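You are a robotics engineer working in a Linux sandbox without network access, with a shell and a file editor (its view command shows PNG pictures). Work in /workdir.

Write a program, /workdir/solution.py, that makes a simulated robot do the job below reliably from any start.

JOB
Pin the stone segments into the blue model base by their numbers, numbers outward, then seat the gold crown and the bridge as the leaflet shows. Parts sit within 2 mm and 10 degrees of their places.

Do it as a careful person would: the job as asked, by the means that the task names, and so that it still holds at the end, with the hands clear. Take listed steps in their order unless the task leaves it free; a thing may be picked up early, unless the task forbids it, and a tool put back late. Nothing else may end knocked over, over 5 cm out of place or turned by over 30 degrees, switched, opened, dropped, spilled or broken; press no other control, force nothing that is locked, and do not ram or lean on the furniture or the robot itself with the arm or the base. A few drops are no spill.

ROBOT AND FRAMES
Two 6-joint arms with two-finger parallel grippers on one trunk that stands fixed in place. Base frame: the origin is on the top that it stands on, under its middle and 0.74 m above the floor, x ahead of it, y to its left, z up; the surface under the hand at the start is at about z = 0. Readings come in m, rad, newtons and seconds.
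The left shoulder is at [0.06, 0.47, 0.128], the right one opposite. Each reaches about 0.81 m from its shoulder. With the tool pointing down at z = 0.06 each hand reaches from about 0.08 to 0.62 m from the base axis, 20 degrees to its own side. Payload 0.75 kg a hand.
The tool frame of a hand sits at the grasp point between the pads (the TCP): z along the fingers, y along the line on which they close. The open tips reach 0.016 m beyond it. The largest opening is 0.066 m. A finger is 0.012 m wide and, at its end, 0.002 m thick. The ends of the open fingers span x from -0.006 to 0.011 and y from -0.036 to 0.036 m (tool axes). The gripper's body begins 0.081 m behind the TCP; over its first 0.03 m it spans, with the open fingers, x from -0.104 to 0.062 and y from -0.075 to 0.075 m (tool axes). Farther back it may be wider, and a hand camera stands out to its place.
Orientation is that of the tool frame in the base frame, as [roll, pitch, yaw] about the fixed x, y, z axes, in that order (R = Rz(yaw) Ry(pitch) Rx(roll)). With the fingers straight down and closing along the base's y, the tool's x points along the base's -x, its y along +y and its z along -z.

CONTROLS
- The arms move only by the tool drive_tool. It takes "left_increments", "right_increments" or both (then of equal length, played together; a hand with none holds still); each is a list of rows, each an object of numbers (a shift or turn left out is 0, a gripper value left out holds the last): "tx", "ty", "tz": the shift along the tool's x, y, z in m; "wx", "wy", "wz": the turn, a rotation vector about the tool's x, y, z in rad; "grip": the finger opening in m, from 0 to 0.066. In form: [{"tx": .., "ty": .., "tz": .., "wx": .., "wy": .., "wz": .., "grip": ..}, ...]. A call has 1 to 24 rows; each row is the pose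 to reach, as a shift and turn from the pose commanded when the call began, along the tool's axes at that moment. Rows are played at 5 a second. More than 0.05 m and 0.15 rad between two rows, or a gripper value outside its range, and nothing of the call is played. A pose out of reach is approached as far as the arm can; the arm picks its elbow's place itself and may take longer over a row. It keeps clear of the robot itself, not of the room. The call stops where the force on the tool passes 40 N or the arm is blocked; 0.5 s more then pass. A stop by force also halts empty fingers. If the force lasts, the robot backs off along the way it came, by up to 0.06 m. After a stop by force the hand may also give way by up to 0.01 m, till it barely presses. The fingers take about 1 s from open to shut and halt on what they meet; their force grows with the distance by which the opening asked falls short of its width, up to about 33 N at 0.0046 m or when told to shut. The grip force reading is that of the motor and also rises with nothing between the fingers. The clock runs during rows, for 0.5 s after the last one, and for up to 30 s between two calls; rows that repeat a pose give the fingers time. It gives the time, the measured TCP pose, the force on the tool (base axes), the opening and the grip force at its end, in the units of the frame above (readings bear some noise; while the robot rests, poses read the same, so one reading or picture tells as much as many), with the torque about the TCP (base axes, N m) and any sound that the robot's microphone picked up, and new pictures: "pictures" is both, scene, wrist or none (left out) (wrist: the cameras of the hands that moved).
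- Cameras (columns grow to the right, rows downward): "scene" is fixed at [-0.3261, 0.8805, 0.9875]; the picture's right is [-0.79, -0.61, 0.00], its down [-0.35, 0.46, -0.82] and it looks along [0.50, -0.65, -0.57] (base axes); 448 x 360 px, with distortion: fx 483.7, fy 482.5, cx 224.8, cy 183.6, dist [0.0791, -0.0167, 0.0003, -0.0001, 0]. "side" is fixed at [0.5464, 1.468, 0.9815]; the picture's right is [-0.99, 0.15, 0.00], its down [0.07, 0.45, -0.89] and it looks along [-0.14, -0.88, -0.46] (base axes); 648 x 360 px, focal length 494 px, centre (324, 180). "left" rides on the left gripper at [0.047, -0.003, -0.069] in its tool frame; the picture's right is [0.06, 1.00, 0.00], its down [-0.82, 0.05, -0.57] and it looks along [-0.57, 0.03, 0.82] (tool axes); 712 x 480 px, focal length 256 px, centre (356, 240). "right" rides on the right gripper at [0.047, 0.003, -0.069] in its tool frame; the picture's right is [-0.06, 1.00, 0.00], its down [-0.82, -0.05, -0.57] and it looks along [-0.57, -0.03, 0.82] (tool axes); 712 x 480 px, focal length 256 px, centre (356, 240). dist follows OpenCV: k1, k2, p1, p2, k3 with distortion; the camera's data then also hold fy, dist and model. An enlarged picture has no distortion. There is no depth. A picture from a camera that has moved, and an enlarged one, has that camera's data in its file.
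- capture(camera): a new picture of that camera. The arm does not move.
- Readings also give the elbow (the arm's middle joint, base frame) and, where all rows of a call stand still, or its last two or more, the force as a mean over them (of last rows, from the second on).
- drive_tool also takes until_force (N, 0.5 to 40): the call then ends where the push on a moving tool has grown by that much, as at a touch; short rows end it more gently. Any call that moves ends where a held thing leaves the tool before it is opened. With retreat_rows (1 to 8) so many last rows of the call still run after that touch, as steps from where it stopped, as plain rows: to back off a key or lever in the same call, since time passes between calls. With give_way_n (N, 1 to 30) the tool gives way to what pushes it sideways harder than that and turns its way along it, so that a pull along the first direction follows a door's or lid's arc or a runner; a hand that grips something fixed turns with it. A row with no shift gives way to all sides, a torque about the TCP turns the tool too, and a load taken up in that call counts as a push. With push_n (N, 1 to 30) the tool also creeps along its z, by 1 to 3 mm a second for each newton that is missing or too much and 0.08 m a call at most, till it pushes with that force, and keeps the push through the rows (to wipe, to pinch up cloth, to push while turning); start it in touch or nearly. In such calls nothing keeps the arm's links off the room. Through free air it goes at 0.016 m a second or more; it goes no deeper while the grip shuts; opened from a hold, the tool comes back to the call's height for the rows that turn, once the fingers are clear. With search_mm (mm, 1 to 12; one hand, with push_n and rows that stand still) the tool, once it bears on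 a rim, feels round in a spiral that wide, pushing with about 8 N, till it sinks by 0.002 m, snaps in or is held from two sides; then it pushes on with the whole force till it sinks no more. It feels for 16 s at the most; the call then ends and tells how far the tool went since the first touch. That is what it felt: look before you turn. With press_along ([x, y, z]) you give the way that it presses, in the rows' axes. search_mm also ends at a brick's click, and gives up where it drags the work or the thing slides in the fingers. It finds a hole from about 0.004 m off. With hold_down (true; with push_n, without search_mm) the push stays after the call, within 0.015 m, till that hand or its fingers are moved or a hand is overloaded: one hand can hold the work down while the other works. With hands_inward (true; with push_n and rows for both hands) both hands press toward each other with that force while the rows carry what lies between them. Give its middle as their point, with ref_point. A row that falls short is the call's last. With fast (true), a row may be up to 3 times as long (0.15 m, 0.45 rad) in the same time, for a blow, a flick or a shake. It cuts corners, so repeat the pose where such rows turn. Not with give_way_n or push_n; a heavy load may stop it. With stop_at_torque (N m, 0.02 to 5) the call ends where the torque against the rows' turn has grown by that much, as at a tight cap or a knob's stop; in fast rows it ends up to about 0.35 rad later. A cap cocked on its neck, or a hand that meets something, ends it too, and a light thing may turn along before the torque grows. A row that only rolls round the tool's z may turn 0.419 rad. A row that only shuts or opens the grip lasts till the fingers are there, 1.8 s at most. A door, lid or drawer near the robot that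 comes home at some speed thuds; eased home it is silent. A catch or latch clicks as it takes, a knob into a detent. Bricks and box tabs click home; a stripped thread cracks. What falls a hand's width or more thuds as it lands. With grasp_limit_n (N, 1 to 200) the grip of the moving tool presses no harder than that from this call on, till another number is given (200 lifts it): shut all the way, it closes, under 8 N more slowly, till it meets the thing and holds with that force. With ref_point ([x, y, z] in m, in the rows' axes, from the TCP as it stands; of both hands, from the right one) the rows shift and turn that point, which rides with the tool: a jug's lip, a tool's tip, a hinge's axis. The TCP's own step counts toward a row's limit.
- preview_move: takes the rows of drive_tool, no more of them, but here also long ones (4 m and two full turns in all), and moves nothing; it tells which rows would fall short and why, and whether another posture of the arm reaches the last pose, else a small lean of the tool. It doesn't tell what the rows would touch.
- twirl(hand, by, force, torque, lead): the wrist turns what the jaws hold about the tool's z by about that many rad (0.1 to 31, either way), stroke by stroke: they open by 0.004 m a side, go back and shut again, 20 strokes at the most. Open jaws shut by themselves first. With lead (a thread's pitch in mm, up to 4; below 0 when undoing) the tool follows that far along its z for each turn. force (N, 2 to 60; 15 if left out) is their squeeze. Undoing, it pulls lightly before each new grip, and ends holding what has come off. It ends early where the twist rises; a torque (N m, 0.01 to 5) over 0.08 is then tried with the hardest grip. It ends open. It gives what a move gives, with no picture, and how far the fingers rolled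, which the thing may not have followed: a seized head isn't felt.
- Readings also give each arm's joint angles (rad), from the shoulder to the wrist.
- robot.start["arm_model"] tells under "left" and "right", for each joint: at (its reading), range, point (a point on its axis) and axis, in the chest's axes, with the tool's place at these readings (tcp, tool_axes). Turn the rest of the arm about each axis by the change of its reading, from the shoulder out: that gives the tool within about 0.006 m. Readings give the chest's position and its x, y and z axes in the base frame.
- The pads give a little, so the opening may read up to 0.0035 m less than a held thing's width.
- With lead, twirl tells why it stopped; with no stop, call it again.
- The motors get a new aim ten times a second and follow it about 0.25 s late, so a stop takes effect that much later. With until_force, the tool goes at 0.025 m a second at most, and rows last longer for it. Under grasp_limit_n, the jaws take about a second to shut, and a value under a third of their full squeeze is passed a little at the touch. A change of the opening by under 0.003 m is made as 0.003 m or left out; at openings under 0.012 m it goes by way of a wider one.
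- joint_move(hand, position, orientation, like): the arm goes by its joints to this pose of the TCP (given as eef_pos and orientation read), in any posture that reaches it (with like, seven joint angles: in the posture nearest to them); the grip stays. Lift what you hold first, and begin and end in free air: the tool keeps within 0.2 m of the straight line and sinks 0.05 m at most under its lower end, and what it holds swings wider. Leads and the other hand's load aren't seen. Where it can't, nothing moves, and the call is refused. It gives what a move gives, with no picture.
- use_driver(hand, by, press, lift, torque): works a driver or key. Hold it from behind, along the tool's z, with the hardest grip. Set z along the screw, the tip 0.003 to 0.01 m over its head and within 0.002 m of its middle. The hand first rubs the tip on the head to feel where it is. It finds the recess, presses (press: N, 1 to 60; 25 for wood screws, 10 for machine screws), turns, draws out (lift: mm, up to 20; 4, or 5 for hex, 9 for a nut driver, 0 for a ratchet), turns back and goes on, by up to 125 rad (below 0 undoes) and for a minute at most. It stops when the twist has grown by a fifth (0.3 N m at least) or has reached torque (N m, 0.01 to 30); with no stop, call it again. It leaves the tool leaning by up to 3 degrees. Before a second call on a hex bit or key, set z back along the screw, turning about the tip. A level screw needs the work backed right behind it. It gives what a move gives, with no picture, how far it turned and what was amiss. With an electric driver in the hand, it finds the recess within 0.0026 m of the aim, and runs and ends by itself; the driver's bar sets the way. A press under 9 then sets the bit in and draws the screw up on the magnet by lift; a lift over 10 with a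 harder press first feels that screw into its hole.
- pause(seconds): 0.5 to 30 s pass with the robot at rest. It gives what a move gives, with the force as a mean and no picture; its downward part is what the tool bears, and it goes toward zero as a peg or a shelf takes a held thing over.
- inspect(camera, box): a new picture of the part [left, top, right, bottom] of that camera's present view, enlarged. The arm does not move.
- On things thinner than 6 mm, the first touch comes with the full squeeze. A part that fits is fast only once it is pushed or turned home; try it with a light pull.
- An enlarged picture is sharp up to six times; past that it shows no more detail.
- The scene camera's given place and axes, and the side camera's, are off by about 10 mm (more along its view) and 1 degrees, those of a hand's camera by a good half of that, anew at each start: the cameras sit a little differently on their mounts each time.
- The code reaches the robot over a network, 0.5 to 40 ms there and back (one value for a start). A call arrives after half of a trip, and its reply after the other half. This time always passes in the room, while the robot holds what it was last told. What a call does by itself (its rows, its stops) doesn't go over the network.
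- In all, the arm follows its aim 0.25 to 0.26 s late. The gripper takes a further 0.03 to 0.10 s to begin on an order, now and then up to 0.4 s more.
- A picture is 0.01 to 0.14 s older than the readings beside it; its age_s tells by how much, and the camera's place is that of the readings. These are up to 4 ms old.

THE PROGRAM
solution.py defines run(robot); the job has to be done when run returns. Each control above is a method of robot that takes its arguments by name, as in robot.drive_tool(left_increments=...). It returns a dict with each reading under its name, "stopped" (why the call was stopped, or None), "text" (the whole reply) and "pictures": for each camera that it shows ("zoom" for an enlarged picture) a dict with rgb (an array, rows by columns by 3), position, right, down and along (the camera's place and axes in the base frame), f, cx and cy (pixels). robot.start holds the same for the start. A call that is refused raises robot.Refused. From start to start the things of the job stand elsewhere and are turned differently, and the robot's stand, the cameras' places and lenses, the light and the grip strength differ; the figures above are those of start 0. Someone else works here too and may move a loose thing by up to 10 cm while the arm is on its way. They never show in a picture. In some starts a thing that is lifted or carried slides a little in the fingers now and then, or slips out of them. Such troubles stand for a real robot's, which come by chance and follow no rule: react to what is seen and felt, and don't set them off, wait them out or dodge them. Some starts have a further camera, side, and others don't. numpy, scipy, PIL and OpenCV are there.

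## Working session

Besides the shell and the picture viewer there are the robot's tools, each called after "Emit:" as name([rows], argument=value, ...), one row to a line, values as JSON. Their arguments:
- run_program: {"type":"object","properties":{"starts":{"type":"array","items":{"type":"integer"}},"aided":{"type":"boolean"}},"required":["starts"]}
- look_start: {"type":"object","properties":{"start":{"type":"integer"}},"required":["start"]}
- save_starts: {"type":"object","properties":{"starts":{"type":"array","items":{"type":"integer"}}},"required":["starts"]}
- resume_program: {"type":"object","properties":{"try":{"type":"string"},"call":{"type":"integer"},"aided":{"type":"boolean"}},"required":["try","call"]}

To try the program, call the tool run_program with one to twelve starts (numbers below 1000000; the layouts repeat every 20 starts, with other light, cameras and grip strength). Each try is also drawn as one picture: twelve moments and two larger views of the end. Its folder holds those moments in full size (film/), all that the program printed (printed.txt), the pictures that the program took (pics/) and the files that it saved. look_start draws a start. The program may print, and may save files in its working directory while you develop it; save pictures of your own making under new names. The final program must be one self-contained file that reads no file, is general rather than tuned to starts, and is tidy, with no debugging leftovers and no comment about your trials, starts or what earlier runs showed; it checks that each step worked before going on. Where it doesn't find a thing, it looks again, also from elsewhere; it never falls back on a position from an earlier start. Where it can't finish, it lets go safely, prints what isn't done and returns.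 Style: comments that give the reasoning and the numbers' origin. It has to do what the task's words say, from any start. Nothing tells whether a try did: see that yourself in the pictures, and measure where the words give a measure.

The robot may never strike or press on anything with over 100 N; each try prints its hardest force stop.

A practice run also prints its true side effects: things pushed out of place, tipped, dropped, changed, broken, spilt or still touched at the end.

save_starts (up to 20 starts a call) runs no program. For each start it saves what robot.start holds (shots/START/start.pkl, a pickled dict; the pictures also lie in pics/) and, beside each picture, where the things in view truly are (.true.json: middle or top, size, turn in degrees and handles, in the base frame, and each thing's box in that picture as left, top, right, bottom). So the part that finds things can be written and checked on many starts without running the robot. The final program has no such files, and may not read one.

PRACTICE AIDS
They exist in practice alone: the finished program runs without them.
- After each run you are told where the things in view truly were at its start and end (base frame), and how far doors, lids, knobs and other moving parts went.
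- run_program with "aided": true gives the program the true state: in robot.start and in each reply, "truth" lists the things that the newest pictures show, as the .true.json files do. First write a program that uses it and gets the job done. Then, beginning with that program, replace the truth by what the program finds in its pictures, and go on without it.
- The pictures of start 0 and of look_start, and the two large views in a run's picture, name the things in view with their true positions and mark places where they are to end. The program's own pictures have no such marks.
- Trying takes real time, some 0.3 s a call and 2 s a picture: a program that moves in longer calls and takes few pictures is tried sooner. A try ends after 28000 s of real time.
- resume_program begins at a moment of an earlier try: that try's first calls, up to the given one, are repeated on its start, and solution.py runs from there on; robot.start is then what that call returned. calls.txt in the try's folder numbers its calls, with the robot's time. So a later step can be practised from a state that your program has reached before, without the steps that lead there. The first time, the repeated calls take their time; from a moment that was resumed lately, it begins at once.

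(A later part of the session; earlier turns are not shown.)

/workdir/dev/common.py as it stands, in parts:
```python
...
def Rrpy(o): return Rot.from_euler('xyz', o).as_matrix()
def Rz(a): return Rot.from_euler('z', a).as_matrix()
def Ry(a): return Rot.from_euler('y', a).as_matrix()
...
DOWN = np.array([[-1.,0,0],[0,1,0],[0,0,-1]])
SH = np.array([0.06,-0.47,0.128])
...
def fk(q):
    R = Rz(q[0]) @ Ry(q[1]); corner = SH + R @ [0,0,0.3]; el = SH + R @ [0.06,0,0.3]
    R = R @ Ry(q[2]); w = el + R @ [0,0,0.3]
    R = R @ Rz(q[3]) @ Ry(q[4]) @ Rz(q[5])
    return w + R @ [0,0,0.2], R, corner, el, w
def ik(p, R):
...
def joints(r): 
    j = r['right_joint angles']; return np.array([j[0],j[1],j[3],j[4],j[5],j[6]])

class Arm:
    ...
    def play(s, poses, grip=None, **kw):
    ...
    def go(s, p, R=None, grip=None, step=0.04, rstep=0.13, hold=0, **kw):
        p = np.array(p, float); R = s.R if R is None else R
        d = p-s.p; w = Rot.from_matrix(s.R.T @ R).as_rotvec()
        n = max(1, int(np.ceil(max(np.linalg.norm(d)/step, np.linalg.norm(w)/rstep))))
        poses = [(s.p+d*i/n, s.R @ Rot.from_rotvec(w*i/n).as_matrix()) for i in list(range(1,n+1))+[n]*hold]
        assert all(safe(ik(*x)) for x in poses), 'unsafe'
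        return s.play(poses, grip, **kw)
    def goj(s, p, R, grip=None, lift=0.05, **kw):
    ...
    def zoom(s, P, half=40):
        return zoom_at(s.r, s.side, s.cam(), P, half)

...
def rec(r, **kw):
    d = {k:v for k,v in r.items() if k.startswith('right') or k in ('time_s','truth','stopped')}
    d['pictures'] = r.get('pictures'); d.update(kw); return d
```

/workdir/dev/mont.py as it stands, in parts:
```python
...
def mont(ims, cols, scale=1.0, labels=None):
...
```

```bash
cd /workdir; ls runs/006_start2/ ; awk 'NR%2==0' runs/006_start2/printed.txt | cut -c1-200
```

```text
calls.txt
film
film.png
log.pkl
pics
printed.txt
solution.py
skip
0 [ 309.5652 -283.6322   96.7121] [ 310.1 -283.4  100.9] [0.5348 0.2322 4.1879] [-3.142, -0.092, -2.484] [-1.1, 0.5, 2.3]
0 [ 310.3652 -283.6322   96.7121] [ 309.9 -283.3   99.7] [-0.4652  0.3322  2.9879] [-3.141, -0.096, -2.484] [-2.7, -1.0, 1.8]
0 [ 311.1652 -283.6322   96.7121] [ 310.  -283.6   99.2] [-1.1652  0.0322  2.4879] [-3.141, -0.098, -2.484] [-3.2, -1.6, 1.7]
0 [ 311.9652 -283.6322   96.7121] [ 310.2 -283.5   98.3] [-1.7652  0.1322  1.5879] [3.141, -0.099, -2.484] [-3.8, -2.2, -0.6]
0 [ 312.7652 -283.6322   96.7121] [ 310.5 -283.4   98.4] [-2.2652  0.2322  1.6879] [3.141, -0.099, -2.484] [-3.3, -2.5, -0.2]
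0 [ 313.5652 -283.6322   96.7121] [ 310.7 -283.2   98.1] [-2.8652  0.4322  1.3879] [-3.141, -0.099, -2.486] [-3.1, -1.0, 0.8]
0 [ 312.7652 -283.6322   96.7121] [ 311.  -283.1   98.2] [-1.7652  0.5322  1.4879] [-3.141, -0.099, -2.486] [-2.9, -1.6, 0.9]
0 [ 311.9652 -283.6322   96.7121] [ 311.2 -283.    98.2] [-0.7652  0.6322  1.4879] [-3.141, -0.099, -2.486] [-1.1, -0.8, -0.2]
0 [ 311.1652 -283.6322   96.7121] [ 311.2 -283.1   98.2] [0.0348 0.5322 1.4879] [-3.141, -0.099, -2.486] [-1.1, 0.2, 0.0]
0 [ 310.3652 -283.6322   96.7121] [ 311.1 -283.1   98.1] [0.7348 0.5322 1.3879] [-3.141, -0.099, -2.486] [0.0, 0.5, 1.0]
0 [ 309.5652 -283.6322   96.7121] [ 310.7 -283.4   97.7] [1.1348 0.2322 0.9879] [-3.141, -0.101, -2.486] [1.7, 1.6, 0.4]
0 [ 308.7652 -283.6322   96.7121] [ 310.  -283.2   97.3] [1.2348 0.4322 0.5879] [3.141, -0.103, -2.483] [1.3, 1.3, 1.6]
0 [ 307.9652 -283.6322   96.7121] [ 309.5 -283.1   97. ] [1.5348 0.5322 0.2879] [3.141, -0.105, -2.483] [1.2, 0.9, 0.7]
0 [ 307.1652 -283.6322   96.7121] [ 309.  -283.4   96.4] [ 1.8348  0.2322 -0.3121] [3.141, -0.106, -2.484] [2.2, 0.5, 1.3]
0 [ 306.3652 -283.6322   96.7121] [ 308.5 -283.4   96.2] [ 2.1348  0.2322 -0.5121] [3.141, -0.106, -2.484] [2.4, 1.9, 0.9]
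0 [ 305.5652 -283.6322   96.7121] [ 308.  -283.5   95.9] [ 2.4348  0.1322 -0.8121] [3.142, -0.108, -2.484] [2.2, 0.8, 0.6]
0 [ 306.3652 -283.6322   96.7121] [ 307.7 -283.6   95.8] [ 1.3348  0.0322 -0.9121] [3.142, -0.108, -2.484] [2.6, 1.0, 1.1]
0 [ 307.1652 -283.6322   96.7121] [ 307.3 -283.7   95.7] [ 0.1348 -0.0678 -1.0121] [3.142, -0.108, -2.484] [0.6, 0.3, 1.0]
0 [ 307.9652 -283.6322   96.7121] [ 307.3 -283.8   95.6] [-0.6652 -0.1678 -1.1121] [3.142, -0.108, -2.484] [0.0, 1.2, 1.0]
0 [ 308.7652 -283.6322   96.7121] [ 307.4 -283.8   95.7] [-1.3652 -0.1678 -1.0121] [-3.14, -0.108, -2.484] [-0.4, 0.4, -0.5]
1 [ 308.7652 -282.8322   96.7121] [ 307.6 -283.8   95.9] [-1.1652 -0.9678 -0.8121] [-3.14, -0.108, -2.484] [-0.6, -0.8, -1.5]
1 [ 308.7652 -282.0322   96.7121] [ 307.6 -283.5   96. ] [-1.1652 -1.4678 -0.7121] [-3.14, -0.107, -2.484] [-1.2, -1.6, -0.1]
1 [ 308.7652 -281.2322   96.7121] [ 307.8 -283.3   96.1] [-0.9652 -2.0678 -0.6121] [-3.14, -0.107, -2.484] [-1.1, -1.8, 0.3]
1 [ 308.7652 -280.4322   96.7121] [ 308.  -282.9   96.2] [-0.7652 -2.4678 -0.5121] [-3.14, -0.107, -2.484] [-2.0, -1.3, -0.7]
1 [ 308.7652 -279.6322   96.7121] [ 307.6 -281.7   96.5] [-1.1652 -2.0678 -0.2121] [-3.14, -0.105, -2.484] [-1.6, -1.3, 0.0]
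1 [ 308.7652 -278.8322   96.7121] [ 307.5 -281.    96.6] [-1.2652 -2.1678 -0.1121] [-3.14, -0.103, -2.484] [-3.9, -2.8, -0.8]
1 [ 308.7652 -279.6322   96.7121] [ 307.7 -280.7   96.8] [-1.0652 -1.0678  0.0879] [-3.14, -0.103, -2.484] [-1.5, -2.1, -1.1]
1 [ 308.7652 -280.4322   96.7121] [ 307.9 -280.5   96.9] [-0.8652 -0.0678  0.1879] [-3.14, -0.103, -2.484] [-1.8, -1.2, 0.7]
1 [ 308.7652 -281.2322   96.7121] [ 308.2 -280.5   97.2] [-0.5652  0.7322  0.4879] [-3.14, -0.103, -2.484] [-0.8, 0.1, -0.4]
1 [ 308.7652 -282.0322   96.7121] [ 308.5 -281.2   97. ] [-0.2652  0.8322  0.2879] [-3.14, -0.103, -2.485] [0.3, 0.0, 0.7]
1 [ 308.7652 -282.8322   96.7121] [ 309.  -281.9   97.2] [0.2348 0.9322 0.4879] [-3.14, -0.103, -2.485] [-0.1, 0.9, 0.1]
1 [ 308.7652 -283.6322   96.7121] [ 309.1 -282.3   97.1] [0.3348 1.3322 0.3879] [-3.14, -0.103, -2.485] [0.9, 2.0, 0.5]
1 [ 308.7652 -284.4322   96.7121] [ 308.9 -282.6   96.7] [ 0.1348  1.8322 -0.0121] [-3.14, -0.103, -2.485] [1.1, 1.8, 1.3]
1 [ 308.7652 -285.2322   96.7121] [ 309.2 -283.    96.7] [ 0.4348  2.2322 -0.0121] [-3.14, -0.105, -2.485] [0.6, 0.8, 0.6]
1 [ 308.7652 -286.0322   96.7121] [ 309.3 -283.5   96.6] [ 0.5348  2.5322 -0.1121] [-3.141, -0.105, -2.485] [1.3, 1.0, -0.3]
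1 [ 308.7652 -286.8322   96.7121] [ 309.5 -284.5   96.2] [ 0.7348  2.3322 -0.5121] [-3.141, -0.105, -2.485] [0.3, 1.7, 0.0]
1 [ 308.7652 -286.0322   96.7121] [ 309.3 -284.4   96.2] [ 0.5348  1.6322 -0.5121] [3.141, -0.107, -2.485] [1.8, 1.3, -0.2]
1 [ 308.7652 -285.2322   96.7121] [ 309.2 -284.5   96.1] [ 0.4348  0.7322 -0.6121] [3.141, -0.107, -2.485] [2.1, 0.7, 0.5]
1 [ 308.7652 -284.4322   96.7121] [ 309.1 -284.5   96.1] [ 0.3348 -0.0678 -0.6121] [3.141, -0.107, -2.485] [-0.1, -0.2, -0.3]
1 [ 308.7652 -283.6322   96.7121] [ 309.2 -284.4   96.2] [ 0.4348 -0.7678 -0.5121] [3.141, -0.107, -2.485] [-0.1, -0.1, 0.4]
2 [ 308.7652 -283.6322   97.5121] [ 308.9 -283.9   96.2] [ 0.1348 -0.2678 -1.3121] [-3.141, -0.106, -2.484] [0.4, -0.1, -0.5]
2 [ 308.7652 -283.6322   98.3121] [ 308.8 -283.9   96.4] [ 0.0348 -0.2678 -1.9121] [-3.141, -0.106, -2.484] [-1.3, -0.5, -1.6]
2 [ 308.7652 -283.6322   99.1121] [ 308.4 -284.1   96.7] [-0.3652 -0.4678 -2.4121] [-3.141, -0.108, -2.483] [-0.8, -0.7, -1.3]
2 [ 308.7652 -283.6322   99.9121] [ 308.6 -284.2   97. ] [-0.1652 -0.5678 -2.9121] [-3.141, -0.108, -2.483] [-2.0, -1.1, -1.3]
2 [ 308.7652 -283.6322  100.7121] [ 308.2 -284.5   97.5] [-0.5652 -0.8678 -3.2121] [3.142, -0.112, -2.484] [-1.6, -1.7, -2.1]
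2 [ 308.7652 -283.6322  101.5121] [ 308.2 -284.4   97.9] [-0.5652 -0.7678 -3.6121] [3.142, -0.112, -2.484] [-1.5, -0.9, -1.9]
2 [ 308.7652 -283.6322  100.7121] [ 308.4 -284.3   98.2] [-0.3652 -0.6678 -2.5121] [3.142, -0.112, -2.484] [-0.2, -1.0, -0.5]
2 [ 308.7652 -283.6322   99.9121] [ 308.5 -284.4   98.2] [-0.2652 -0.7678 -1.7121] [3.142, -0.112, -2.484] [0.5, 0.2, 0.1]
2 [ 308.7652 -283.6322   99.1121] [ 308.6 -284.3   98.3] [-0.1652 -0.6678 -0.8121] [3.141, -0.11, -2.484] [-0.5, -0.6, 0.8]
2 [ 308.7652 -283.6322   98.3121] [ 308.9 -284.    98.3] [ 0.1348 -0.3678 -0.0121] [-3.14, -0.108, -2.484] [-0.9, -0.3, -0.3]
2 [ 308.7652 -283.6322   97.5121] [ 309.  -284.    98.2] [ 0.2348 -0.3678  0.6879] [-3.14, -0.108, -2.484] [0.5, 0.6, 0.4]
2 [ 308.7652 -283.6322   96.7121] [ 309.3 -283.4   97.9] [0.5348 0.2322 1.1879] [-3.14, -0.105, -2.484] [0.3, 0.2, 1.4]
2 [ 308.7652 -283.6322   95.9121] [ 309.7 -283.    97.7] [0.9348 0.6322 1.7879] [-3.14, -0.101, -2.482] [1.0, 0.3, 2.1]
2 [ 308.7652 -283.6322   95.1121] [ 309.8 -283.    97.4] [1.0348 0.6322 2.2879] [-3.14, -0.101, -2.482] [1.5, 0.8, 2.0]
2 [ 308.7652 -283.6322   94.3121] [ 309.1 -283.3   96. ] [0.3348 0.3322 1.6879] [-3.14, -0.101, -2.482] [1.4, 1.2, 1.7]
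2 [ 308.7652 -283.6322   93.5121] [ 309.1 -283.3   95.7] [0.3348 0.3322 2.1879] [-3.14, -0.101, -2.484] [0.5, 0.5, 1.6]
2 [ 308.7652 -283.6322   94.3121] [ 309.  -283.5   95.2] [0.2348 0.1322 0.8879] [-3.14, -0.101, -2.484] [0.5, -0.4, 1.5]
2 [ 308.7652 -283.6322   95.1121] [ 308.9 -283.5   95.1] [ 0.1348  0.1322 -0.0121] [-3.14, -0.101, -2.484] [-0.8, 0.0, -0.2]
2 [ 308.7652 -283.6322   95.9121] [ 309.  -283.6   95.2] [ 0.2348  0.0322 -0.7121] [-3.14, -0.101, -2.484] [0.0, -0.8, -0.7]
2 [ 308.7652 -283.6322   96.7121] [ 308.9 -283.5   95.2] [ 0.1348  0.1322 -1.5121] [-3.14, -0.101, -2.482] [0.3, -0.9, -0.8]
```

```bash
cd /workdir
python3 - <<'EOF'
import sys; sys.path.insert(0,'/workdir/dev')
from common import *; from mont import mont
L = pickle.load(open('/workdir/runs/006_start2/log.pkl','rb'))
ims=[l['pictures']['zoom']['rgb'][...,::-1] for l in L if l['kind']=='view']
print(len(ims), [l['pictures']['zoom']['f'] for l in L if l['kind']=='view'][:5])
cv2.imwrite('/tmp/m.png', mont([ims[i] for i in (0,1,10,22)],2,1.0))
EOF
```

```text
28 [657.4, 657.4, 852.1, 657.4, 657.4]
```

View /tmp/m.png

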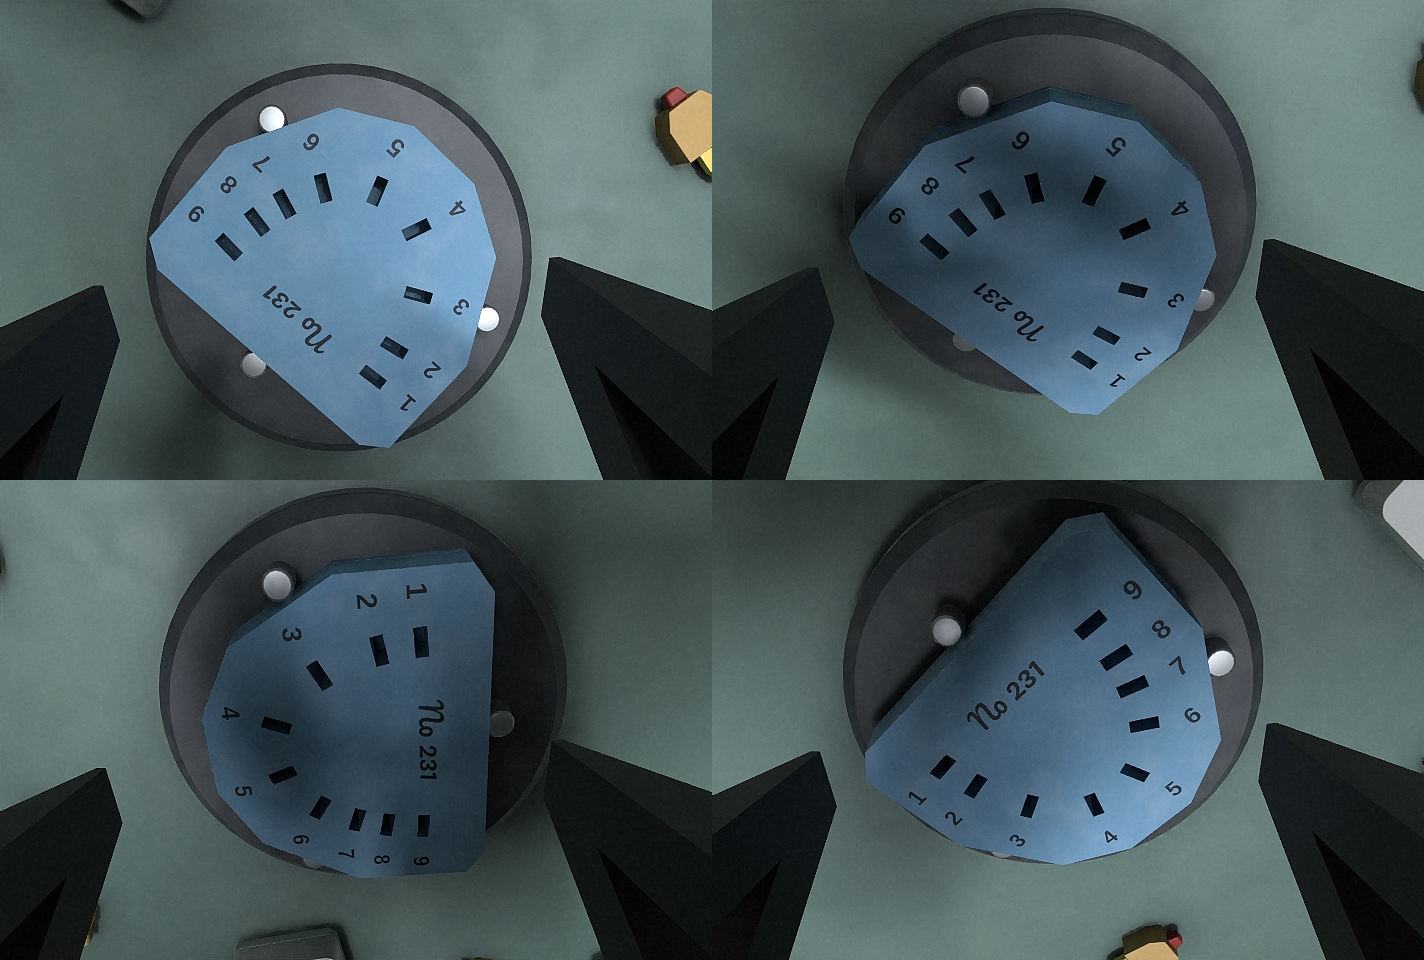

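```bash
cd /workdir && cat > dev/vis.py <<'EOF'
from common import *
from scipy.optimize import least_squares
from scipy.sparse import lil_matrix
def T4(R,p):
    T=np.eye(4); T[:3,:3]=R; T[:3,3]=p; return T
def inv(T): return T4(T[:3,:3].T, -T[:3,:3].T@T[:3,3])
def app(T,P): return P@T[:3,:3].T+T[:3,3]
def camT(c):
    M=np.stack([c['right'],c['down'],c['along']],1); u,s,vt=np.linalg.svd(M); return T4(u@vt,c['position'])
def pix(c,X): return np.stack([c['cx']-.5+c['f']*X[...,0]/X[...,2], c['cy']-.5+c['f']*X[...,1]/X[...,2]],-1)
def rays(c,uv):
    uv=np.asarray(uv,float); return np.stack([(uv[...,0]+.5-c['cx'])/c['f'],(uv[...,1]+.5-c['cy'])/c['f'],np.ones(uv.shape[:-1])],-1)
def onplane(c,uv,z,T=None):
    T=camT(c) if T is None else T
    d=rays(c,uv)@T[:3,:3].T; return T[:3,3]+d*((z-T[2,3])/d[...,2])[...,None]
def v2T(v): return T4(Rot.from_rotvec(v[3:6]).as_matrix(), v[:3])
def T2v(T): return np.r_[T[:3,3],Rot.from_matrix(T[:3,:3]).as_rotvec()]
def find_edges(img, uv, n, reach, width=2, bias=0.0):
    """offset of the strongest colour step along n, its strength"""
    s=np.arange(-reach-2,reach+2.01,1.0); t=np.stack([-n[:,1],n[:,0]],1)
    prof=0
    for k in range(-width,width+1):
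        P=(uv[:,None]+s[None,:,None]*n[:,None]+k*t[:,None]).astype(np.float32)
        prof=prof+cv2.remap(img,P[...,0],P[...,1],cv2.INTER_LINEAR,borderMode=cv2.BORDER_REPLICATE)
    prof/=2*width+1
    g=np.linalg.norm(prof[:,2:]-prof[:,:-2],axis=2)
    sc=s[1:-1]
    pk=(g[:,1:-1]>=g[:,:-2])&(g[:,1:-1]>g[:,2:])
    score=np.where(pk,np.sqrt(g[:,1:-1])*np.exp(-bias*(sc[1:-1]/reach)**2),0)
    i=score.argmax(1)+1; r=np.arange(len(uv))
    a,b,c=g[r,i-1],g[r,i],g[r,i+1]
    off=sc[i]+0.5*(a-c)/np.minimum(a-2*b+c,-1e-6)
    return off, np.where(score.max(1)>0,b,0)
EOF
cat > dev/fit_base.py <<'EOF'
from vis import *
L=[l for l in pickle.load(open('/workdir/runs/006_start2/log.pkl','rb')) if l['pictures']]
V=[l for l in L if l['kind']=='view']
c=V[0]['pictures']['zoom']
S=onplane(c,[(373,377),(394,348),(419,295),(417,229),(378,191),(323,188),(285,204),(257,222),(229,246)],0.03)
O=onplane(c,[(150,238),(227,147),(338,108),(415,126),(475,184),(496,257),(468,367),(390,448),(360,444),(158,270)],0.03)
N=onplane(c,[(408,402),(432,370),(461,307),(457,209),(396,147),(311,141),(261,162),(229,185),(196,214)],0.03)
C=onplane(c,[(339,257)],0.012)[0]
e=O[8]-O[9]; a=np.arctan2(e[1],e[0]); print(np.degrees(a),C)
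TB=T4(Rz(a+np.pi),[C[0],C[1],0.03]); print(np.degrees(a+np.pi))
S,O,N=[app(inv(TB),X)[:,:2] for X in (S,O,N)]
th=np.arctan2(*(N-S).T[::-1])
m=np.r_[S.ravel(),th,0.0076,0.0034,O.ravel()]
def segs(m):
    S=m[:18].reshape(9,2); th=m[18:27]; l,w=m[27:29]; O=m[29:].reshape(10,2); A=[];B=[]
    for s,t in zip(S,th):
        u=np.array([np.cos(t),np.sin(t)]); v=np.array([-u[1],u[0]])
        P=[s+u*l/2*i+v*w/2*j for i,j in ((1,1),(-1,1),(-1,-1),(1,-1))]
        for k in range(4): A.append(P[k]);B.append(P[(k+1)%4])
    for k in range(10): A.append(O[k]);B.append(O[(k+1)%10])
    return np.c_[np.array(A),np.zeros(46)],np.c_[np.array(B),np.zeros(46)]
A,B=segs(m); ids=[];ts=[]
for k in range(46):
    n=max(2,min(12,int(np.linalg.norm(A[k]-B[k])/0.0015)))
    ids+=[k]*n; ts+=list(np.linspace(0,1,n+2)[1:-1])
ids=np.array(ids); ts=np.array(ts)[:,None]
def pts(m):
    A,B=segs(m); return A[ids]*(1-ts)+B[ids]*ts, (B-A)[ids]
def measure(c,img,T,m,reach):
    P,D=pts(m); uv=pix(c,app(T,P)); d=pix(c,app(T,P+D*0.01))-uv; d/=np.linalg.norm(d,axis=1,keepdims=True); n=np.stack([-d[:,1],d[:,0]],1)
    off,g=find_edges(img,uv,n,reach,1,0.7)
    return uv+n*off[:,None],n,(g>6)&(uv>3).all(1)&(uv<[708,476]).all(1)
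def init(c,T):
    rgb=cv2.GaussianBlur(c['rgb'].astype(np.float32),(0,0),1)
    blue=((rgb[...,2]>1.35*rgb[...,0]+3)&(rgb[...,2]>1.08*rgb[...,1])).astype(np.uint8)
    v=rgb[...,2]; bg=cv2.morphologyEx(v,cv2.MORPH_CLOSE,np.ones((31,31)))
    dark=cv2.morphologyEx((v<0.55*bg).astype(np.uint8),cv2.MORPH_OPEN,np.ones((5,5)))
    n,lab,st,cen=cv2.connectedComponentsWithStats(dark)
    inside=cv2.morphologyEx(blue,cv2.MORPH_CLOSE,np.ones((31,31)))
    cen=np.array([cen[i] for i in range(1,n) if 100<st[i,4]<900 and inside[int(cen[i,1]),int(cen[i,0])]])
    S3=np.c_[m[:18].reshape(9,2),np.zeros(9)]; uv=pix(c,app(T,S3))
    best=min(((np.minimum(np.linalg.norm((uv+q-u)[:,None]-cen[None],axis=2).min(1),15).sum(),tuple(q-u)) for q in cen for u in uv))
    D=np.linalg.norm((uv+best[1])[:,None]-cen[None],axis=2); j=D.argmin(1); ok=D.min(1)<18
    r=least_squares(lambda v:np.r_[(pix(c,app(T@v2T(v),S3))-cen[j])[ok].ravel(),v[3:]*20],np.zeros(6),loss='soft_l1',x_scale=[1e-3]*3+[1e-2]*3)
    return T@v2T(r.x)
def fitpose(c,img,T,m,reaches=(8,5,3)):
    P,_=pts(m)
    for reach in reaches:
        q,n,ok=measure(c,img,T,m,reach)
        r=least_squares(lambda v:((pix(c,app(T@v2T(v),P))-q)*n).sum(1)[ok],np.zeros(6),loss='cauchy',f_scale=reach/6,x_scale=[1e-3]*3+[1e-2]*3)
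        T=T@v2T(r.x)
    return T,np.median(abs(r.fun))
cs=[l['pictures']['zoom'] for l in V]; ims=[cv2.GaussianBlur(c['rgb'].astype(np.float32),(0,0),0.7) for c in cs]
Ts=[fitpose(c,i,init(c,inv(camT(c))@TB),m)[0] for c,i in zip(cs,ims)]
for it,reach in enumerate((6,4,3,2)):
    M=[measure(c,i,T,m,reach) for c,i,T in zip(cs,ims,Ts)]; m0=m.copy(); nm=len(m)
    def f(x):
        P,_=pts(x[:nm]); out=[((pix(c,app(T@v2T(x[nm+6*k:nm+6*k+6]),P))-q)*n).sum(1)*ok for k,(c,T,(q,n,ok)) in enumerate(zip(cs,Ts,M))]
        return np.concatenate(out+[(x[:nm]-m0)*np.r_[[300]*18,[1]*9,[300]*22]])
    x=np.r_[m,np.zeros(6*len(cs))]; sc=np.r_[[1e-3]*18,[1e-2]*9,[1e-3]*22,([1e-3]*3+[1e-2]*3)*len(cs)]
    r=least_squares(f,x,loss='cauchy',f_scale=0.5,x_scale=sc,max_nfev=15)
    m=r.x[:nm]; Ts=[T@v2T(r.x[nm+6*k:nm+6*k+6]) for k,T in enumerate(Ts)]
    print(reach,np.median(abs(r.fun)))
print(np.c_[m[:18].reshape(9,2)*1000,np.degrees(m[18:27])],m[27:29]*1000,m[29:].reshape(10,2)*1000)
out=[]
for l in L:
    c=l['pictures']['zoom']; img=cv2.GaussianBlur(c['rgb'].astype(np.float32),(0,0),0.7)
    T,e=fitpose(c,img,init(c,inv(camT(c))@TB),m)
    W=camT(c)@T
    if l['kind']=='view': print(round(e,2),W[:3,3]*1000,Rot.from_matrix(W[:3,:3]).as_euler('xyz',degrees=True),joints(l))
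    out.append(dict(T=T,cam=camT(c),q=joints(l),kind=l['kind'],tool=T4(Rrpy(l['right_orientation']),l['right_eef_pos']),cmd=l['cmd']))
pickle.dump((m,out),open('/workdir/dev/base_fit.pkl','wb'))
EOF
cd dev; time python3 fit_base.py
```

```text
82.38721357063127 [ 0.324  -0.2734  0.012 ]
262.3872135706313
6 0.10135566369989821
4 0.047543258674902236
3 0.04647316864594731
2 0.04660372161803228
[[ -28.1177   17.189  -176.3567]
 [ -27.0031    7.369  -169.7372]
 [ -22.1954   -7.3171 -153.323 ]
 [ -10.1363  -19.6369 -112.3372]
 [   4.1172  -20.0995  -71.3239]
 [  15.1117  -11.3268  -34.0817]
 [  19.942    -1.6582  -20.2475]
 [  22.2565    6.5635  -11.6142]
 [  23.5864   16.3737   -4.7792]] [7.2573 3.1786] [[ 40.5861  28.3677]
 [ 40.3312  -2.6876]
 [ 25.5241 -28.8126]
 [  7.9942 -38.364 ]
 [-13.3999 -38.1741]
 [-30.7915 -28.3418]
 [-45.1273  -1.9829]
 [-44.8867  29.0567]
 [-38.0751  33.8915]
 [ 33.8485  33.3047]]
0.03 [ 323.9525 -273.4901   30.0728] [  1.7384  -1.3279 -97.7429] [ 0.642  0.265  1.642 -0.002  1.674 -0.003]
0.05 [ 322.6856 -273.898    33.1744] [  1.4333  -0.6714 -98.0691] [ 0.644 -0.106  2.101  0.     1.171 -0.009]
0.04 [ 323.5042 -277.4461   29.8815] [  0.8402  -1.6505 -98.1235] [ 0.391  0.094  1.735  0.209  1.669 -0.237]
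0.05 [ 322.1735 -280.6677   28.2778] [  0.9114  -2.0287 -98.2053] [0.466 0.19  1.752 0.255 1.566 0.555]
0.06 [ 322.1054 -278.4279   33.823 ] [  1.3977  -0.8253 -97.7607] [ 0.709 -0.084  2.08   0.003  1.169  0.85 ]
0.04 [ 324.9396 -278.8728   34.7822] [  1.6246  -1.3226 -98.1074] [0.731 0.23  1.541 0.024 1.784 0.836]
0.04 [ 315.6592 -284.69     27.9707] [  0.139   -1.6858 -98.0375] [0.356 0.037 2.002 0.45  1.29  1.129]
0.04 [ 318.5167 -281.2412   34.2721] [  1.2169  -0.9113 -97.8858] [ 0.735 -0.024  2.009  0.005  1.178  1.681]
0.04 [ 315.0863 -285.031    30.8481] [  0.1391  -0.9955 -98.2265] [ 0.475 -0.384  2.251  0.379  1.056  1.314]
0.05 [ 309.993  -282.7548   28.6814] [ -0.1649  -0.9066 -98.1249] [ 0.41  -0.239  2.264  0.478  0.902  1.881]
0.07 [ 313.426  -280.7503   33.8839] [  0.9908  -0.9813 -97.9903] [0.712 0.005 1.953 0.003 1.173 2.457]
0.04 [ 312.0295 -284.3329   32.4834] [  0.1133  -1.3243 -98.1338] [0.386 0.052 1.78  0.407 1.426 2.   ]
0.04 [ 318.7256 -283.5963   28.5237] [  0.5333  -1.8075 -97.7365] [0.398 0.103 1.871 0.368 1.44  0.852]
0.06 [ 320.2924 -280.4039   33.8116] [  1.3482  -0.9503 -97.8218] [ 0.73  -0.054  2.047  0.005  1.173  1.274]
0.04 [ 317.855  -284.9106   29.9625] [  0.0916  -1.4853 -98.2922] [ 0.354 -0.267  2.154  0.436  1.248  0.806]
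0.04 [ 324.1663 -274.252    30.7348] [  1.6683  -1.4434 -97.8334] [ 0.644  0.267  1.653 -0.003  1.663 -0.005]
0.04 [ 322.9305 -273.854    33.467 ] [  1.4488  -0.6576 -98.0761] [ 0.646 -0.106  2.105 -0.002  1.166 -0.01 ]
0.04 [ 325.6674 -271.5262   35.9406] [  2.0282  -0.6659 -97.9793] [ 0.901  0.091  1.733 -0.22   1.67   0.218]
0.06 [ 321.7554 -267.5442   30.6544] [  1.8288  -0.4719 -97.4889] [ 0.829  0.204  1.731 -0.26   1.573 -0.571]
0.05 [ 319.439  -269.6868   32.6992] [  1.2194  -0.3647 -98.2583] [ 0.583 -0.066  2.059 -0.003  1.173 -0.867]
0.04 [ 323.1007 -271.1403   31.0704] [  1.6943  -1.3272 -98.1528] [ 0.565  0.246  1.525 -0.037  1.782 -0.85 ]
0.05 [ 315.2573 -265.2964   31.9603] [  1.7597   0.3984 -97.3088] [ 0.942  0.056  1.979 -0.456  1.292 -1.141]
0.06 [ 314.7038 -268.6161   32.7815] [  1.0253  -0.3031 -98.2415] [ 0.574  0.     1.983 -0.012  1.18  -1.677]
0.07 [ 309.7338 -268.5615   32.4442] [  1.0696   0.5003 -97.2414] [ 0.909 -0.185  2.239 -0.478  0.916 -1.871]
0.05 [ 310.0984 -271.7041   33.4874] [  0.8127  -0.3268 -98.1764] [ 0.609  0.021  1.932 -0.007  1.178 -2.442]
0.05 [ 312.6569 -268.2158   34.1184] [  1.6696   0.3994 -97.959 ] [ 0.932  0.075  1.759 -0.408  1.428 -1.993]
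0.05 [ 318.8429 -265.7309   31.7347] [  1.9523   0.0718 -97.9085] [ 0.901  0.126  1.847 -0.374  1.445 -0.86 ]
0.06 [ 316.9972 -268.9166   32.7712] [  1.2541  -0.3577 -98.3489] [ 0.571 -0.033  2.026 -0.007  1.173 -1.281]
real	0m19.066s
user	0m23.926s
sys	0m0.898s
```

```bash
cd /workdir/dev && cat > fit_arm.py <<'EOF'
from vis import *
m,out=pickle.load(open('base_fit.pkl','rb'))
V=[o for o in out if o['kind']=='view']
X0=inv(V[0]['tool'])@V[0]['cam']
print('cam in tool spread', np.std([T2v(inv(X0)@inv(o['tool'])@o['cam']) for o in out],0)*1000)
for o in out:
    t=o['cam']@inv(X0); o['qq']=ik(t[:3,3],t[:3,:3])
def torques(q):
    # gravity torque per joint from rough masses
    def U(q):
        p,R,c,e,w=fk(q)
        return 0.8*(SH+0.7*(c-SH))[2]+0.75*((e+w)/2)[2]+0.1*w[2]+0.8*(w+R@[-0.012,0,0.09])[2]
    return np.array([-(U(q+d)-U(q-d))/2e-4*9.81 for d in np.eye(6)*1e-4])
for o in out: o['tau']=torques(o['qq'])
def model(x,o):
    q=o['qq']+x[:6]+x[16:22]*o['tau']+x[22:28]*np.tanh(o['tau']/0.03)
    p,R=fk(q)[:2]
    T=o['T'].copy(); T[:3,3]*=1+x[15]
    W=T4(R,p)@X0@v2T(x[6:12])@T
    B=T4(Rz(np.radians(-98)+x[14]),[0.317+x[12],-0.273+x[13],0.03])
    return T2v(inv(B)@W)
for name,free in (('handeye',list(range(6,16))),('offsets',list(range(1,16))),('+sag',list(range(1,22))),('+play',list(range(1,16))+list(range(22,28))),('both',list(range(1,28)))):
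    def f(y):
        x=np.zeros(28); x[free]=y
        return np.concatenate([model(x,o)*[1000,1000,1000,200,200,200] for o in V]+[y*10])
    r=least_squares(f,np.zeros(len(free)),x_scale=1e-2); x=np.zeros(28); x[free]=r.x
    E=np.array([model(x,o) for o in V])
    print(name,'rms mm',E[:,:3].std(0)*1000,'deg',np.degrees(E[:,3:].std(0)))
    print('  off',np.degrees(x[:6]),'he',x[6:9]*1000,np.degrees(x[9:12]),'base',x[12:14]*1000,'scale',x[15],'\n  sag',np.degrees(x[16:22]),'play',np.degrees(x[22:]))
for o,e in zip(V,E): print(np.round(e[:3]*1000,1),np.round(np.degrees(e[3:]),2),np.round(o['tau'],2))
E=np.array([model(x,o) for o in out if o['kind']=='step']); print(E.mean(0)*1000,E.std(0)*1000)
EOF
python3 fit_arm.py
```

```text
cam in tool spread [0.6849 0.5253 0.2816 0.6777 0.6754 0.7444]
handeye rms mm [1.3113 1.0883 1.3558] deg [0.3226 0.1895 0.2743]
  off [0. 0. 0. 0. 0. 0.] he [-1.4777 -5.8662 -4.1723] [ 0.3458  1.8326 -1.9836] base [-0.6613 -2.2328] scale 0.021337474801768223 
  sag [0. 0. 0. 0. 0. 0.] play [0. 0. 0. 0. 0. 0.]
offsets rms mm [0.2364 0.2724 0.3529] deg [0.124  0.1443 0.1765]
  off [ 0.      0.0841 -0.2368  1.3106  0.4489 -0.8357] he [ 0.3751 -6.4228 -6.492 ] [ 0.1179  0.6627 -0.556 ] base [-4.7934  2.0124] scale 0.03826542967158334 
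  sag [0. 0. 0. 0. 0. 0.] play [0. 0. 0. 0. 0. 0.]
+sag rms mm [0.2455 0.2791 0.3694] deg [0.0914 0.1061 0.1592]
  off [ 0.     -0.183   0.0769  1.3152  0.6464 -0.8262] he [ 0.3967 -6.7892 -5.6886] [ 0.1528  0.663  -0.5443] base [-5.5119  1.552 ] scale 0.03873924042005645 
  sag [-0.      0.0114 -0.0783  0.7809  0.6846 -1.4441] play [0. 0. 0. 0. 0. 0.]
+play rms mm [0.2732 0.2669 0.3852] deg [0.0946 0.1085 0.1533]
  off [ 0.     -0.0355 -0.1228  1.3172  0.6262 -0.8229] he [ 0.398  -6.7288 -5.6421] [ 0.1158  0.6631 -0.5402] base [-5.275   1.7252] scale 0.038451907812366314 
  sag [0. 0. 0. 0. 0. 0.] play [-0.     -0.0355 -0.1228  0.0992  0.0613 -0.0797]
both rms mm [0.2655 0.2566 0.3767] deg [0.0876 0.104  0.1543]
  off [ 0.     -0.0899  0.0185  1.3157  0.6615 -0.8228] he [ 0.3997 -6.7777 -5.6095] [ 0.1316  0.6623 -0.5407] base [-5.4847  1.5709] scale 0.03871689394032999 
  sag [-0.      0.0116 -0.0702  0.1244  0.728   0.1474] play [-0.     -0.0899  0.0185  0.0939 -0.0094 -0.0842]
[-0.5 -0.4 -0.1] [0.01 0.01 0.15] [-0.    5.96  3.33  0.   -0.22 -0.  ]
[ 0.2 -0.2 -0.1] [ 0.06  0.06 -0.04] [-0.    3.76  3.5  -0.    0.08  0.  ]
[-0.3 -0.3 -0.2] [-0.15  0.06  0.13] [-0.    5.04  3.47 -0.17 -0.16  0.03]
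[ 0.   0.3 -0.9] [-0.01 -0.24 -0.2 ] [-0.    5.48  3.32 -0.12 -0.18  0.  ]
[-0.3 -0.3  0.1] [0.07 0.07 0.22] [-0.    3.84  3.46  0.06  0.05 -0.  ]
[-0.4  0.1  0.4] [-0.11  0.11 -0.09] [-0.    5.86  3.45  0.05 -0.23 -0.03]
[ 0.4 -0.1 -0.4] [-0.02  0.03 -0.08] [-0.    4.42  3.27 -0.19 -0.11 -0.  ]
[-0.3  0.3  0.3] [ 0.1  -0.02  0.11] [-0.    4.18  3.41  0.08 -0.02 -0.  ]
[ 0.1 -0.3 -0.4] [-0.05  0.07  0.13] [ 0.    2.18  3.77 -0.13  0.15  0.03]
[-0.1 -0.3 -0.7] [-0.09  0.07 -0.07] [ 0.    2.86  3.5  -0.16  0.08  0.  ]
[0.  0.5 0.1] [ 0.08 -0.22  0.05] [-0.    4.38  3.41  0.05 -0.07  0.  ]
[ 0.3 -0.1  0.3] [0.04 0.19 0.04] [-0.    4.77  3.51 -0.19 -0.13 -0.03]
[ 0.5 -0.4 -0.4] [0.06 0.01 0.28] [-0.    4.91  3.33 -0.17 -0.14  0.  ]
[-0.1 -0.3 -0.1] [ 0.12 -0.04  0.16] [-0.    4.    3.43  0.08  0.01 -0.  ]
[-0.4  0.1 -0.1] [-0.07  0.02  0.04] [-0.    2.82  3.65 -0.2   0.04  0.02]
[0.3 0.1 0.7] [-0.07 -0.11  0.04] [-0.    5.96  3.31  0.   -0.22 -0.  ]
[0.2 0.1 0.2] [ 0.08  0.07 -0.05] [-0.    3.75  3.49 -0.    0.08 -0.  ]
[-0.3 -0.   0.2] [-0.12 -0.08 -0.16] [-0.    5.03  3.48  0.17 -0.16 -0.03]
[-0.2  0.  -0.9] [-0.26 -0.01  0.19] [-0.    5.62  3.33  0.12 -0.18 -0.  ]
[ 0.2  0.  -0.1] [-0.03  0.17 -0.19] [-0.    4.01  3.47 -0.06  0.04  0.  ]
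[0.2 0.5 0. ] [ 0.07 -0.15  0.05] [-0.    6.    3.45 -0.05 -0.23  0.03]
[-0.   0.   0.2] [0.03 0.06 0.12] [-0.    4.63  3.28  0.19 -0.11  0.  ]
[-0.1  0.4  0.2] [-0.05  0.11 -0.16] [-0.    4.4   3.42 -0.08 -0.02  0.  ]
[0.1 0.3 0.3] [ 0.07 -0.06  0.13] [-0.    3.2   3.43  0.17  0.05  0.  ]
[ 0.  -0.2  0.4] [-0.03  0.07 -0.07] [-0.    4.53  3.42 -0.05 -0.06 -0.  ]
[ 0.2 -0.4  0.4] [ 0.06  0.15 -0.11] [-0.    4.98  3.5   0.19 -0.13  0.03]
[-0.   0.1 -0.2] [-0.02  0.04 -0.35] [-0.    5.13  3.33  0.17 -0.14 -0.  ]
[0.3 0.1 0.2] [ 0.09  0.1  -0.27] [-0.    4.2   3.44 -0.08  0.01  0.  ]
[ 0.0675  0.0381  0.6972 -2.1001 -2.0751 -0.5724] [0.1139 0.1026 0.1336 0.3006 0.3    0.1621]
```

```bash
cd /workdir/dev && python3 - <<'EOF'
from vis import *
m,out=pickle.load(open('base_fit.pkl','rb'))
for o in out[:28:2]+out[28::6]:
    X=inv(o['tool'])@o['cam']; p,R=fk(o['q'])[:2]; Y=inv(T4(R,p))@o['cam']; Z=inv(T4(R,p))@o['tool']
    print(o['kind'],np.round(X[:3,3]*1000,1),np.round(Rot.from_matrix(X[:3,:3]).as_rotvec()*1000,0),np.round(Y[:3,3]*1000,1),np.round(Z[:3,3]*1000,1), np.round((o['tool'][:3,3]-o['cmd'][0])*1000,1))
L=pickle.load(open('/workdir/runs/006_start2/log.pkl','rb')); print(L[0].keys(), L[0]['pictures']['zoom'].keys())
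EOF
cat /workdir/runs/006_start2/calls.txt | sed -n '1,6p;60,66p'
```

```text
view [ 47.3   4.2 -68.5] [-469. -498. 1572.] [ 47.8   4.5 -68.5] [ 0.6  0.2 -0. ] [ 0.4 -0.7  5. ]
view [ 47.1   3.6 -68.2] [-470. -495. 1576.] [ 47.4   4.  -68.4] [ 0.   0.4 -0.3] [-1.4 -0.2  1. ]
view [ 48.4   3.4 -68.6] [-469. -498. 1574.] [ 49.2   3.  -68.7] [ 0.7 -0.5 -0.1] [ 0.8 -0.3 -4.5]
view [ 48.1   2.4 -67.9] [-470. -498. 1577.] [ 48.7   1.9 -68.1] [ 0.6 -0.4 -0.2] [ 0.7 -0.  -5.9]
view [ 48.4   2.4 -68.4] [-469. -498. 1575.] [ 48.4   2.2 -68.7] [-0.1 -0.2 -0.2] [ 0.8  0.2 -2.8]
view [ 47.9   1.8 -68.7] [-471. -499. 1575.] [ 48.    1.4 -68.8] [ 0.2 -0.6 -0.1] [-1.  -2.   1.6]
view [ 48.3   2.8 -68.1] [-469. -497. 1574.] [ 48.8   2.6 -68.3] [ 0.3 -0.1 -0.4] [1.2 0.2 5.5]
view [ 48.4   3.2 -68.2] [-470. -498. 1574.] [ 48.9   3.  -68.4] [ 0.5 -0.2 -0.1] [ 1.1  0.2 -3.6]
view [ 47.3   3.9 -68.5] [-470. -498. 1575.] [ 47.8   3.9 -68.9] [ 0.5 -0.1 -0.3] [ 0.   0.7 -4.4]
view [ 46.3   3.7 -68.7] [-470. -497. 1575.] [ 46.5   3.9 -68.8] [ 0.1  0.2 -0.2] [-0.5  2.1  5.4]
view [ 46.2   3.6 -68.4] [-468. -499. 1573.] [ 46.2   4.1 -68.5] [-0.1  0.7 -0. ] [-1.3 -0.2  1.1]
view [ 46.    3.  -68.6] [-468. -498. 1575.] [ 45.6   3.2 -69. ] [-0.5  0.2 -0.4] [ 0.7  0.9 -4.6]
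view [ 46.    1.9 -68.9] [-468. -498. 1575.] [ 45.5   1.9 -69. ] [-0.7 -0.  -0.2] [-1.3 -0.5  2.1]
view [ 46.2   3.2 -69. ] [-470. -498. 1575.] [ 46.6   3.6 -69.7] [ 0.3  0.3 -0.8] [0.3 1.1 4.6]
step [ 47.4   4.3 -69. ] [-468. -497. 1575.] [ 48.    4.3 -69.1] [ 0.6  0.1 -0.1] [0.5 0.2 4.2]
step [ 47.3   3.8 -68.9] [-469. -497. 1574.] [ 47.8   4.  -68.6] [0.6 0.1 0.2] [-1.8  0.5  1.5]
step [ 47.2   3.7 -68.6] [-469. -500. 1575.] [ 47.4   3.7 -69.1] [ 0.1  0.  -0.5] [1.5 0.5 0.3]
step [ 47.1   4.2 -68.6] [-468. -498. 1574.] [ 47.6   3.9 -68.8] [ 0.4 -0.4 -0.2] [-0.7 -0.2 -1.1]
step [ 47.4   4.1 -68.5] [-469. -497. 1574.] [ 47.4   4.3 -68.9] [-0.1  0.1 -0.4] [-1.2 -2.1 -0.2]
step [ 47.4   4.4 -68.3] [-469. -498. 1575.] [ 47.7   4.3 -69. ] [ 0.2 -0.3 -0.7] [0.2 0.9 0.5]
step [ 47.5   4.1 -68.5] [-469. -500. 1575.] [ 47.6   4.2 -68.6] [ 0.2  0.1 -0.1] [ 0.5  1.6 -0.5]
step [ 47.1   4.1 -68.7] [-468. -498. 1575.] [ 47.8   4.  -68.7] [ 0.8 -0.1  0. ] [-0.4 -0.5 -2.4]
step [ 47.4   4.4 -69.1] [-467. -498. 1573.] [ 48.    4.1 -69.2] [ 0.6 -0.2 -0.2] [-0.2 -0.7 -0.8]
step [ 47.1   3.8 -68.7] [-469. -498. 1575.] [ 47.6   4.1 -68.9] [ 0.3  0.3 -0.2] [0.3 0.3 1.7]
dict_keys(['stopped', 'truth', 'pictures', 'cmd', 'kind', 'right_eef_pos', 'right_orientation', 'right_ft_force', 'right_moment', 'right_gripper_width', 'right_grasp_force', 'right_joint angles', 'right_elbow', "right joints allow a turn about the tool's z of"]) dict_keys(['position', 'right', 'down', 'along', 'f', 'cx', 'cy', 'age_s', 'rgb'])
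1 2.1 s drive_tool
2 2.1 s inspect
3 3.5 s drive_tool
4 3.6 s inspect
5 5.0 s drive_tool
6 5.1 s inspect
60 51.9 s inspect
61 52.6 s drive_tool
62 53.4 s drive_tool
63 53.4 s inspect
64 54.2 s drive_tool
65 54.9 s drive_tool
66 54.9 s inspect
```

```bash
cd /workdir
cat > dev/e5.py <<'EOF'
def run(robot):
    A = Arm(robot,'right'); Lh = Arm(robot,'left')
    log=[]
    def lgo(p,R,grip=None):
        d = p-Lh.p; w = Rot.from_matrix(Lh.R.T @ R).as_rotvec()
        n = max(1, int(np.ceil(max(np.linalg.norm(d)/0.04, np.linalg.norm(w)/0.13))))
        return Lh.play([(Lh.p+d*i/n, Lh.R @ Rot.from_rotvec(w*i/n).as_matrix()) for i in list(range(1,n+1))+[n]*3],grip)
    for g in (0.066,0.045,0.03,0.02,0.012,0.0):
        r=A.go(A.p,grip=g,hold=5)
        z=robot.inspect(camera='right',box=[356-178,120,356+178,360])
        log.append(rec(r,pictures=z['pictures'],kind='fing'))
    A.go(A.p,grip=0.066,hold=5)
    R = Rz(np.pi/2)@Ry(-0.96)@DOWN
    A.goj(np.array([0.28,-0.12,0.26]),R)
    P=np.array([0.28,0.17,0.20])
    for yaw,g in ((0,0.066),(-np.pi/2,0.066),(np.pi/2,0.02),(np.pi/4,0.02),(0,0.02)):
        r=lgo(P,Rz(yaw)@DOWN,g)
        z=A.zoom(P+[0,0,0.09],100)
        log.append(dict(pictures=z['pictures'],kind='left',p=r['left_eef_pos'],o=r['left_orientation']))
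    pickle.dump(log, open('log.pkl','wb'))
EOF
cat dev/common.py dev/e5.py > solution.py
```

```text
(no output)
```

Emit:
run_program(starts=[2], aided=true)

```text
start 2: the program ran to its end; ended at 37 s after 25 calls; force stops 0; side effects: none; picture: runs/007_start2/film.png
truly, at the start (base frame, m): blue model base middle [0.317, -0.273, 0.015], turned -98.0 degrees; molar segment middle [0.197, -0.326, 0.004], turned 171.0 degrees; crown die middle [0.342, -0.399, 0.005], turned 41.0 degrees; three-tooth segment middle [0.292, -0.011, 0.011], turned -63.0 degrees; left incisor segment middle [0.205, -0.291, 0.018], turned -55.0 degrees; right incisor segment middle [0.138, -0.275, 0.018], turned -175.0 degrees; canine segment middle [0.39, -0.398, 0.018], turned -146.0 degrees; premolar die middle [0.085, -0.111, 0.003], turned 60.0 degrees; gap segment middle [0.081, -0.34, 0.005], turned 79.0 degrees; bridge die middle [0.224, -0.206, 0.005], turned 164.0 degrees; gold crown middle [0.338, -0.033, 0.026], turned -79.0 degrees; porcelain bridge middle [0.348, -0.081, 0.026], turned -79.0 degrees; incisal pin middle [0.44, 0.462, 0.049], turned -90.0 degrees; green upper model middle [0.343, 0.455, 0.014], turned -90.0 degrees; post rack middle [0.439, 0.51, 0.012], turned -90.0 degrees; white mounting plate middle [0.349, 0.55, 0.015], turned -90.0 degrees
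truly, at the end (base frame, m): blue model base middle [0.317, -0.273, 0.015], turned -98.0 degrees; molar segment middle [0.197, -0.326, 0.004], turned 171.0 degrees; crown die middle [0.342, -0.399, 0.005], turned 41.0 degrees; three-tooth segment middle [0.292, -0.011, 0.011], turned -63.0 degrees; left incisor segment middle [0.205, -0.291, 0.018], turned -55.0 degrees; right incisor segment middle [0.138, -0.275, 0.018], turned -175.0 degrees; canine segment middle [0.39, -0.398, 0.018], turned -146.0 degrees; premolar die middle [0.085, -0.111, 0.003], turned 60.0 degrees; gap segment middle [0.081, -0.34, 0.005], turned 79.0 degrees; bridge die middle [0.224, -0.206, 0.005], turned 164.0 degrees; porcelain bridge middle [0.348, -0.081, 0.026], turned -79.0 degrees; incisal table middle [0.304, 0.215, 0.008], turned -90.0 degrees; green lock nut middle [0.239, 0.165, 0.007], turned 90.0 degrees; red lock nut middle [0.239, 0.22, 0.007], turned 90.0 degrees; brass thumb nut middle [0.374, 0.215, 0.007], turned 90.0 degrees; purple bite record middle [0.25, 0.09, 0.004], turned -90.0 degrees
```

```bash
cd /workdir/dev && python3 - <<'EOF'
from vis import *; from mont import mont
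L=pickle.load(open('/workdir/runs/007_start2/log.pkl','rb'))
ims=[]
for l in L:
    if l['kind']!='left': continue
    c=l['pictures']['zoom']; im=(255*(c['rgb'][...,::-1]/255.)**0.5).astype(np.uint8).copy(); T=inv(camT(c))@T4(Rrpy(l['o']),l['p'])
    for a in np.arange(-0.1,0.101,0.02):
        for z in np.arange(-0.2,0.021,0.02):
            P=np.array([a,0,z]) if abs(T[0,0])>0.6 else np.array([0,a,z])
            u=pix(c,app(T,P)); cv2.circle(im,tuple(int(x) for x in u),3 if abs(a)+abs(z)<1e-6 else 1,(0,0,255),-1)
    ims.append(im[::-1,::-1][:,100:612])
cv2.imwrite('/tmp/m.png',mont(ims,3))
print([l['right_gripper_width'] for l in L if l['kind']=='fing'])
cv2.imwrite('/tmp/m2.png',mont([(255*(l['pictures']['zoom']['rgb'][...,::-1]/255.)**0.5).astype(np.uint8) for l in L if l['kind']=='fing'],3,0.7))
EOF
```

```text
[0.0661, 0.0451, 0.03, 0.0199, 0.012, 0.0]
```

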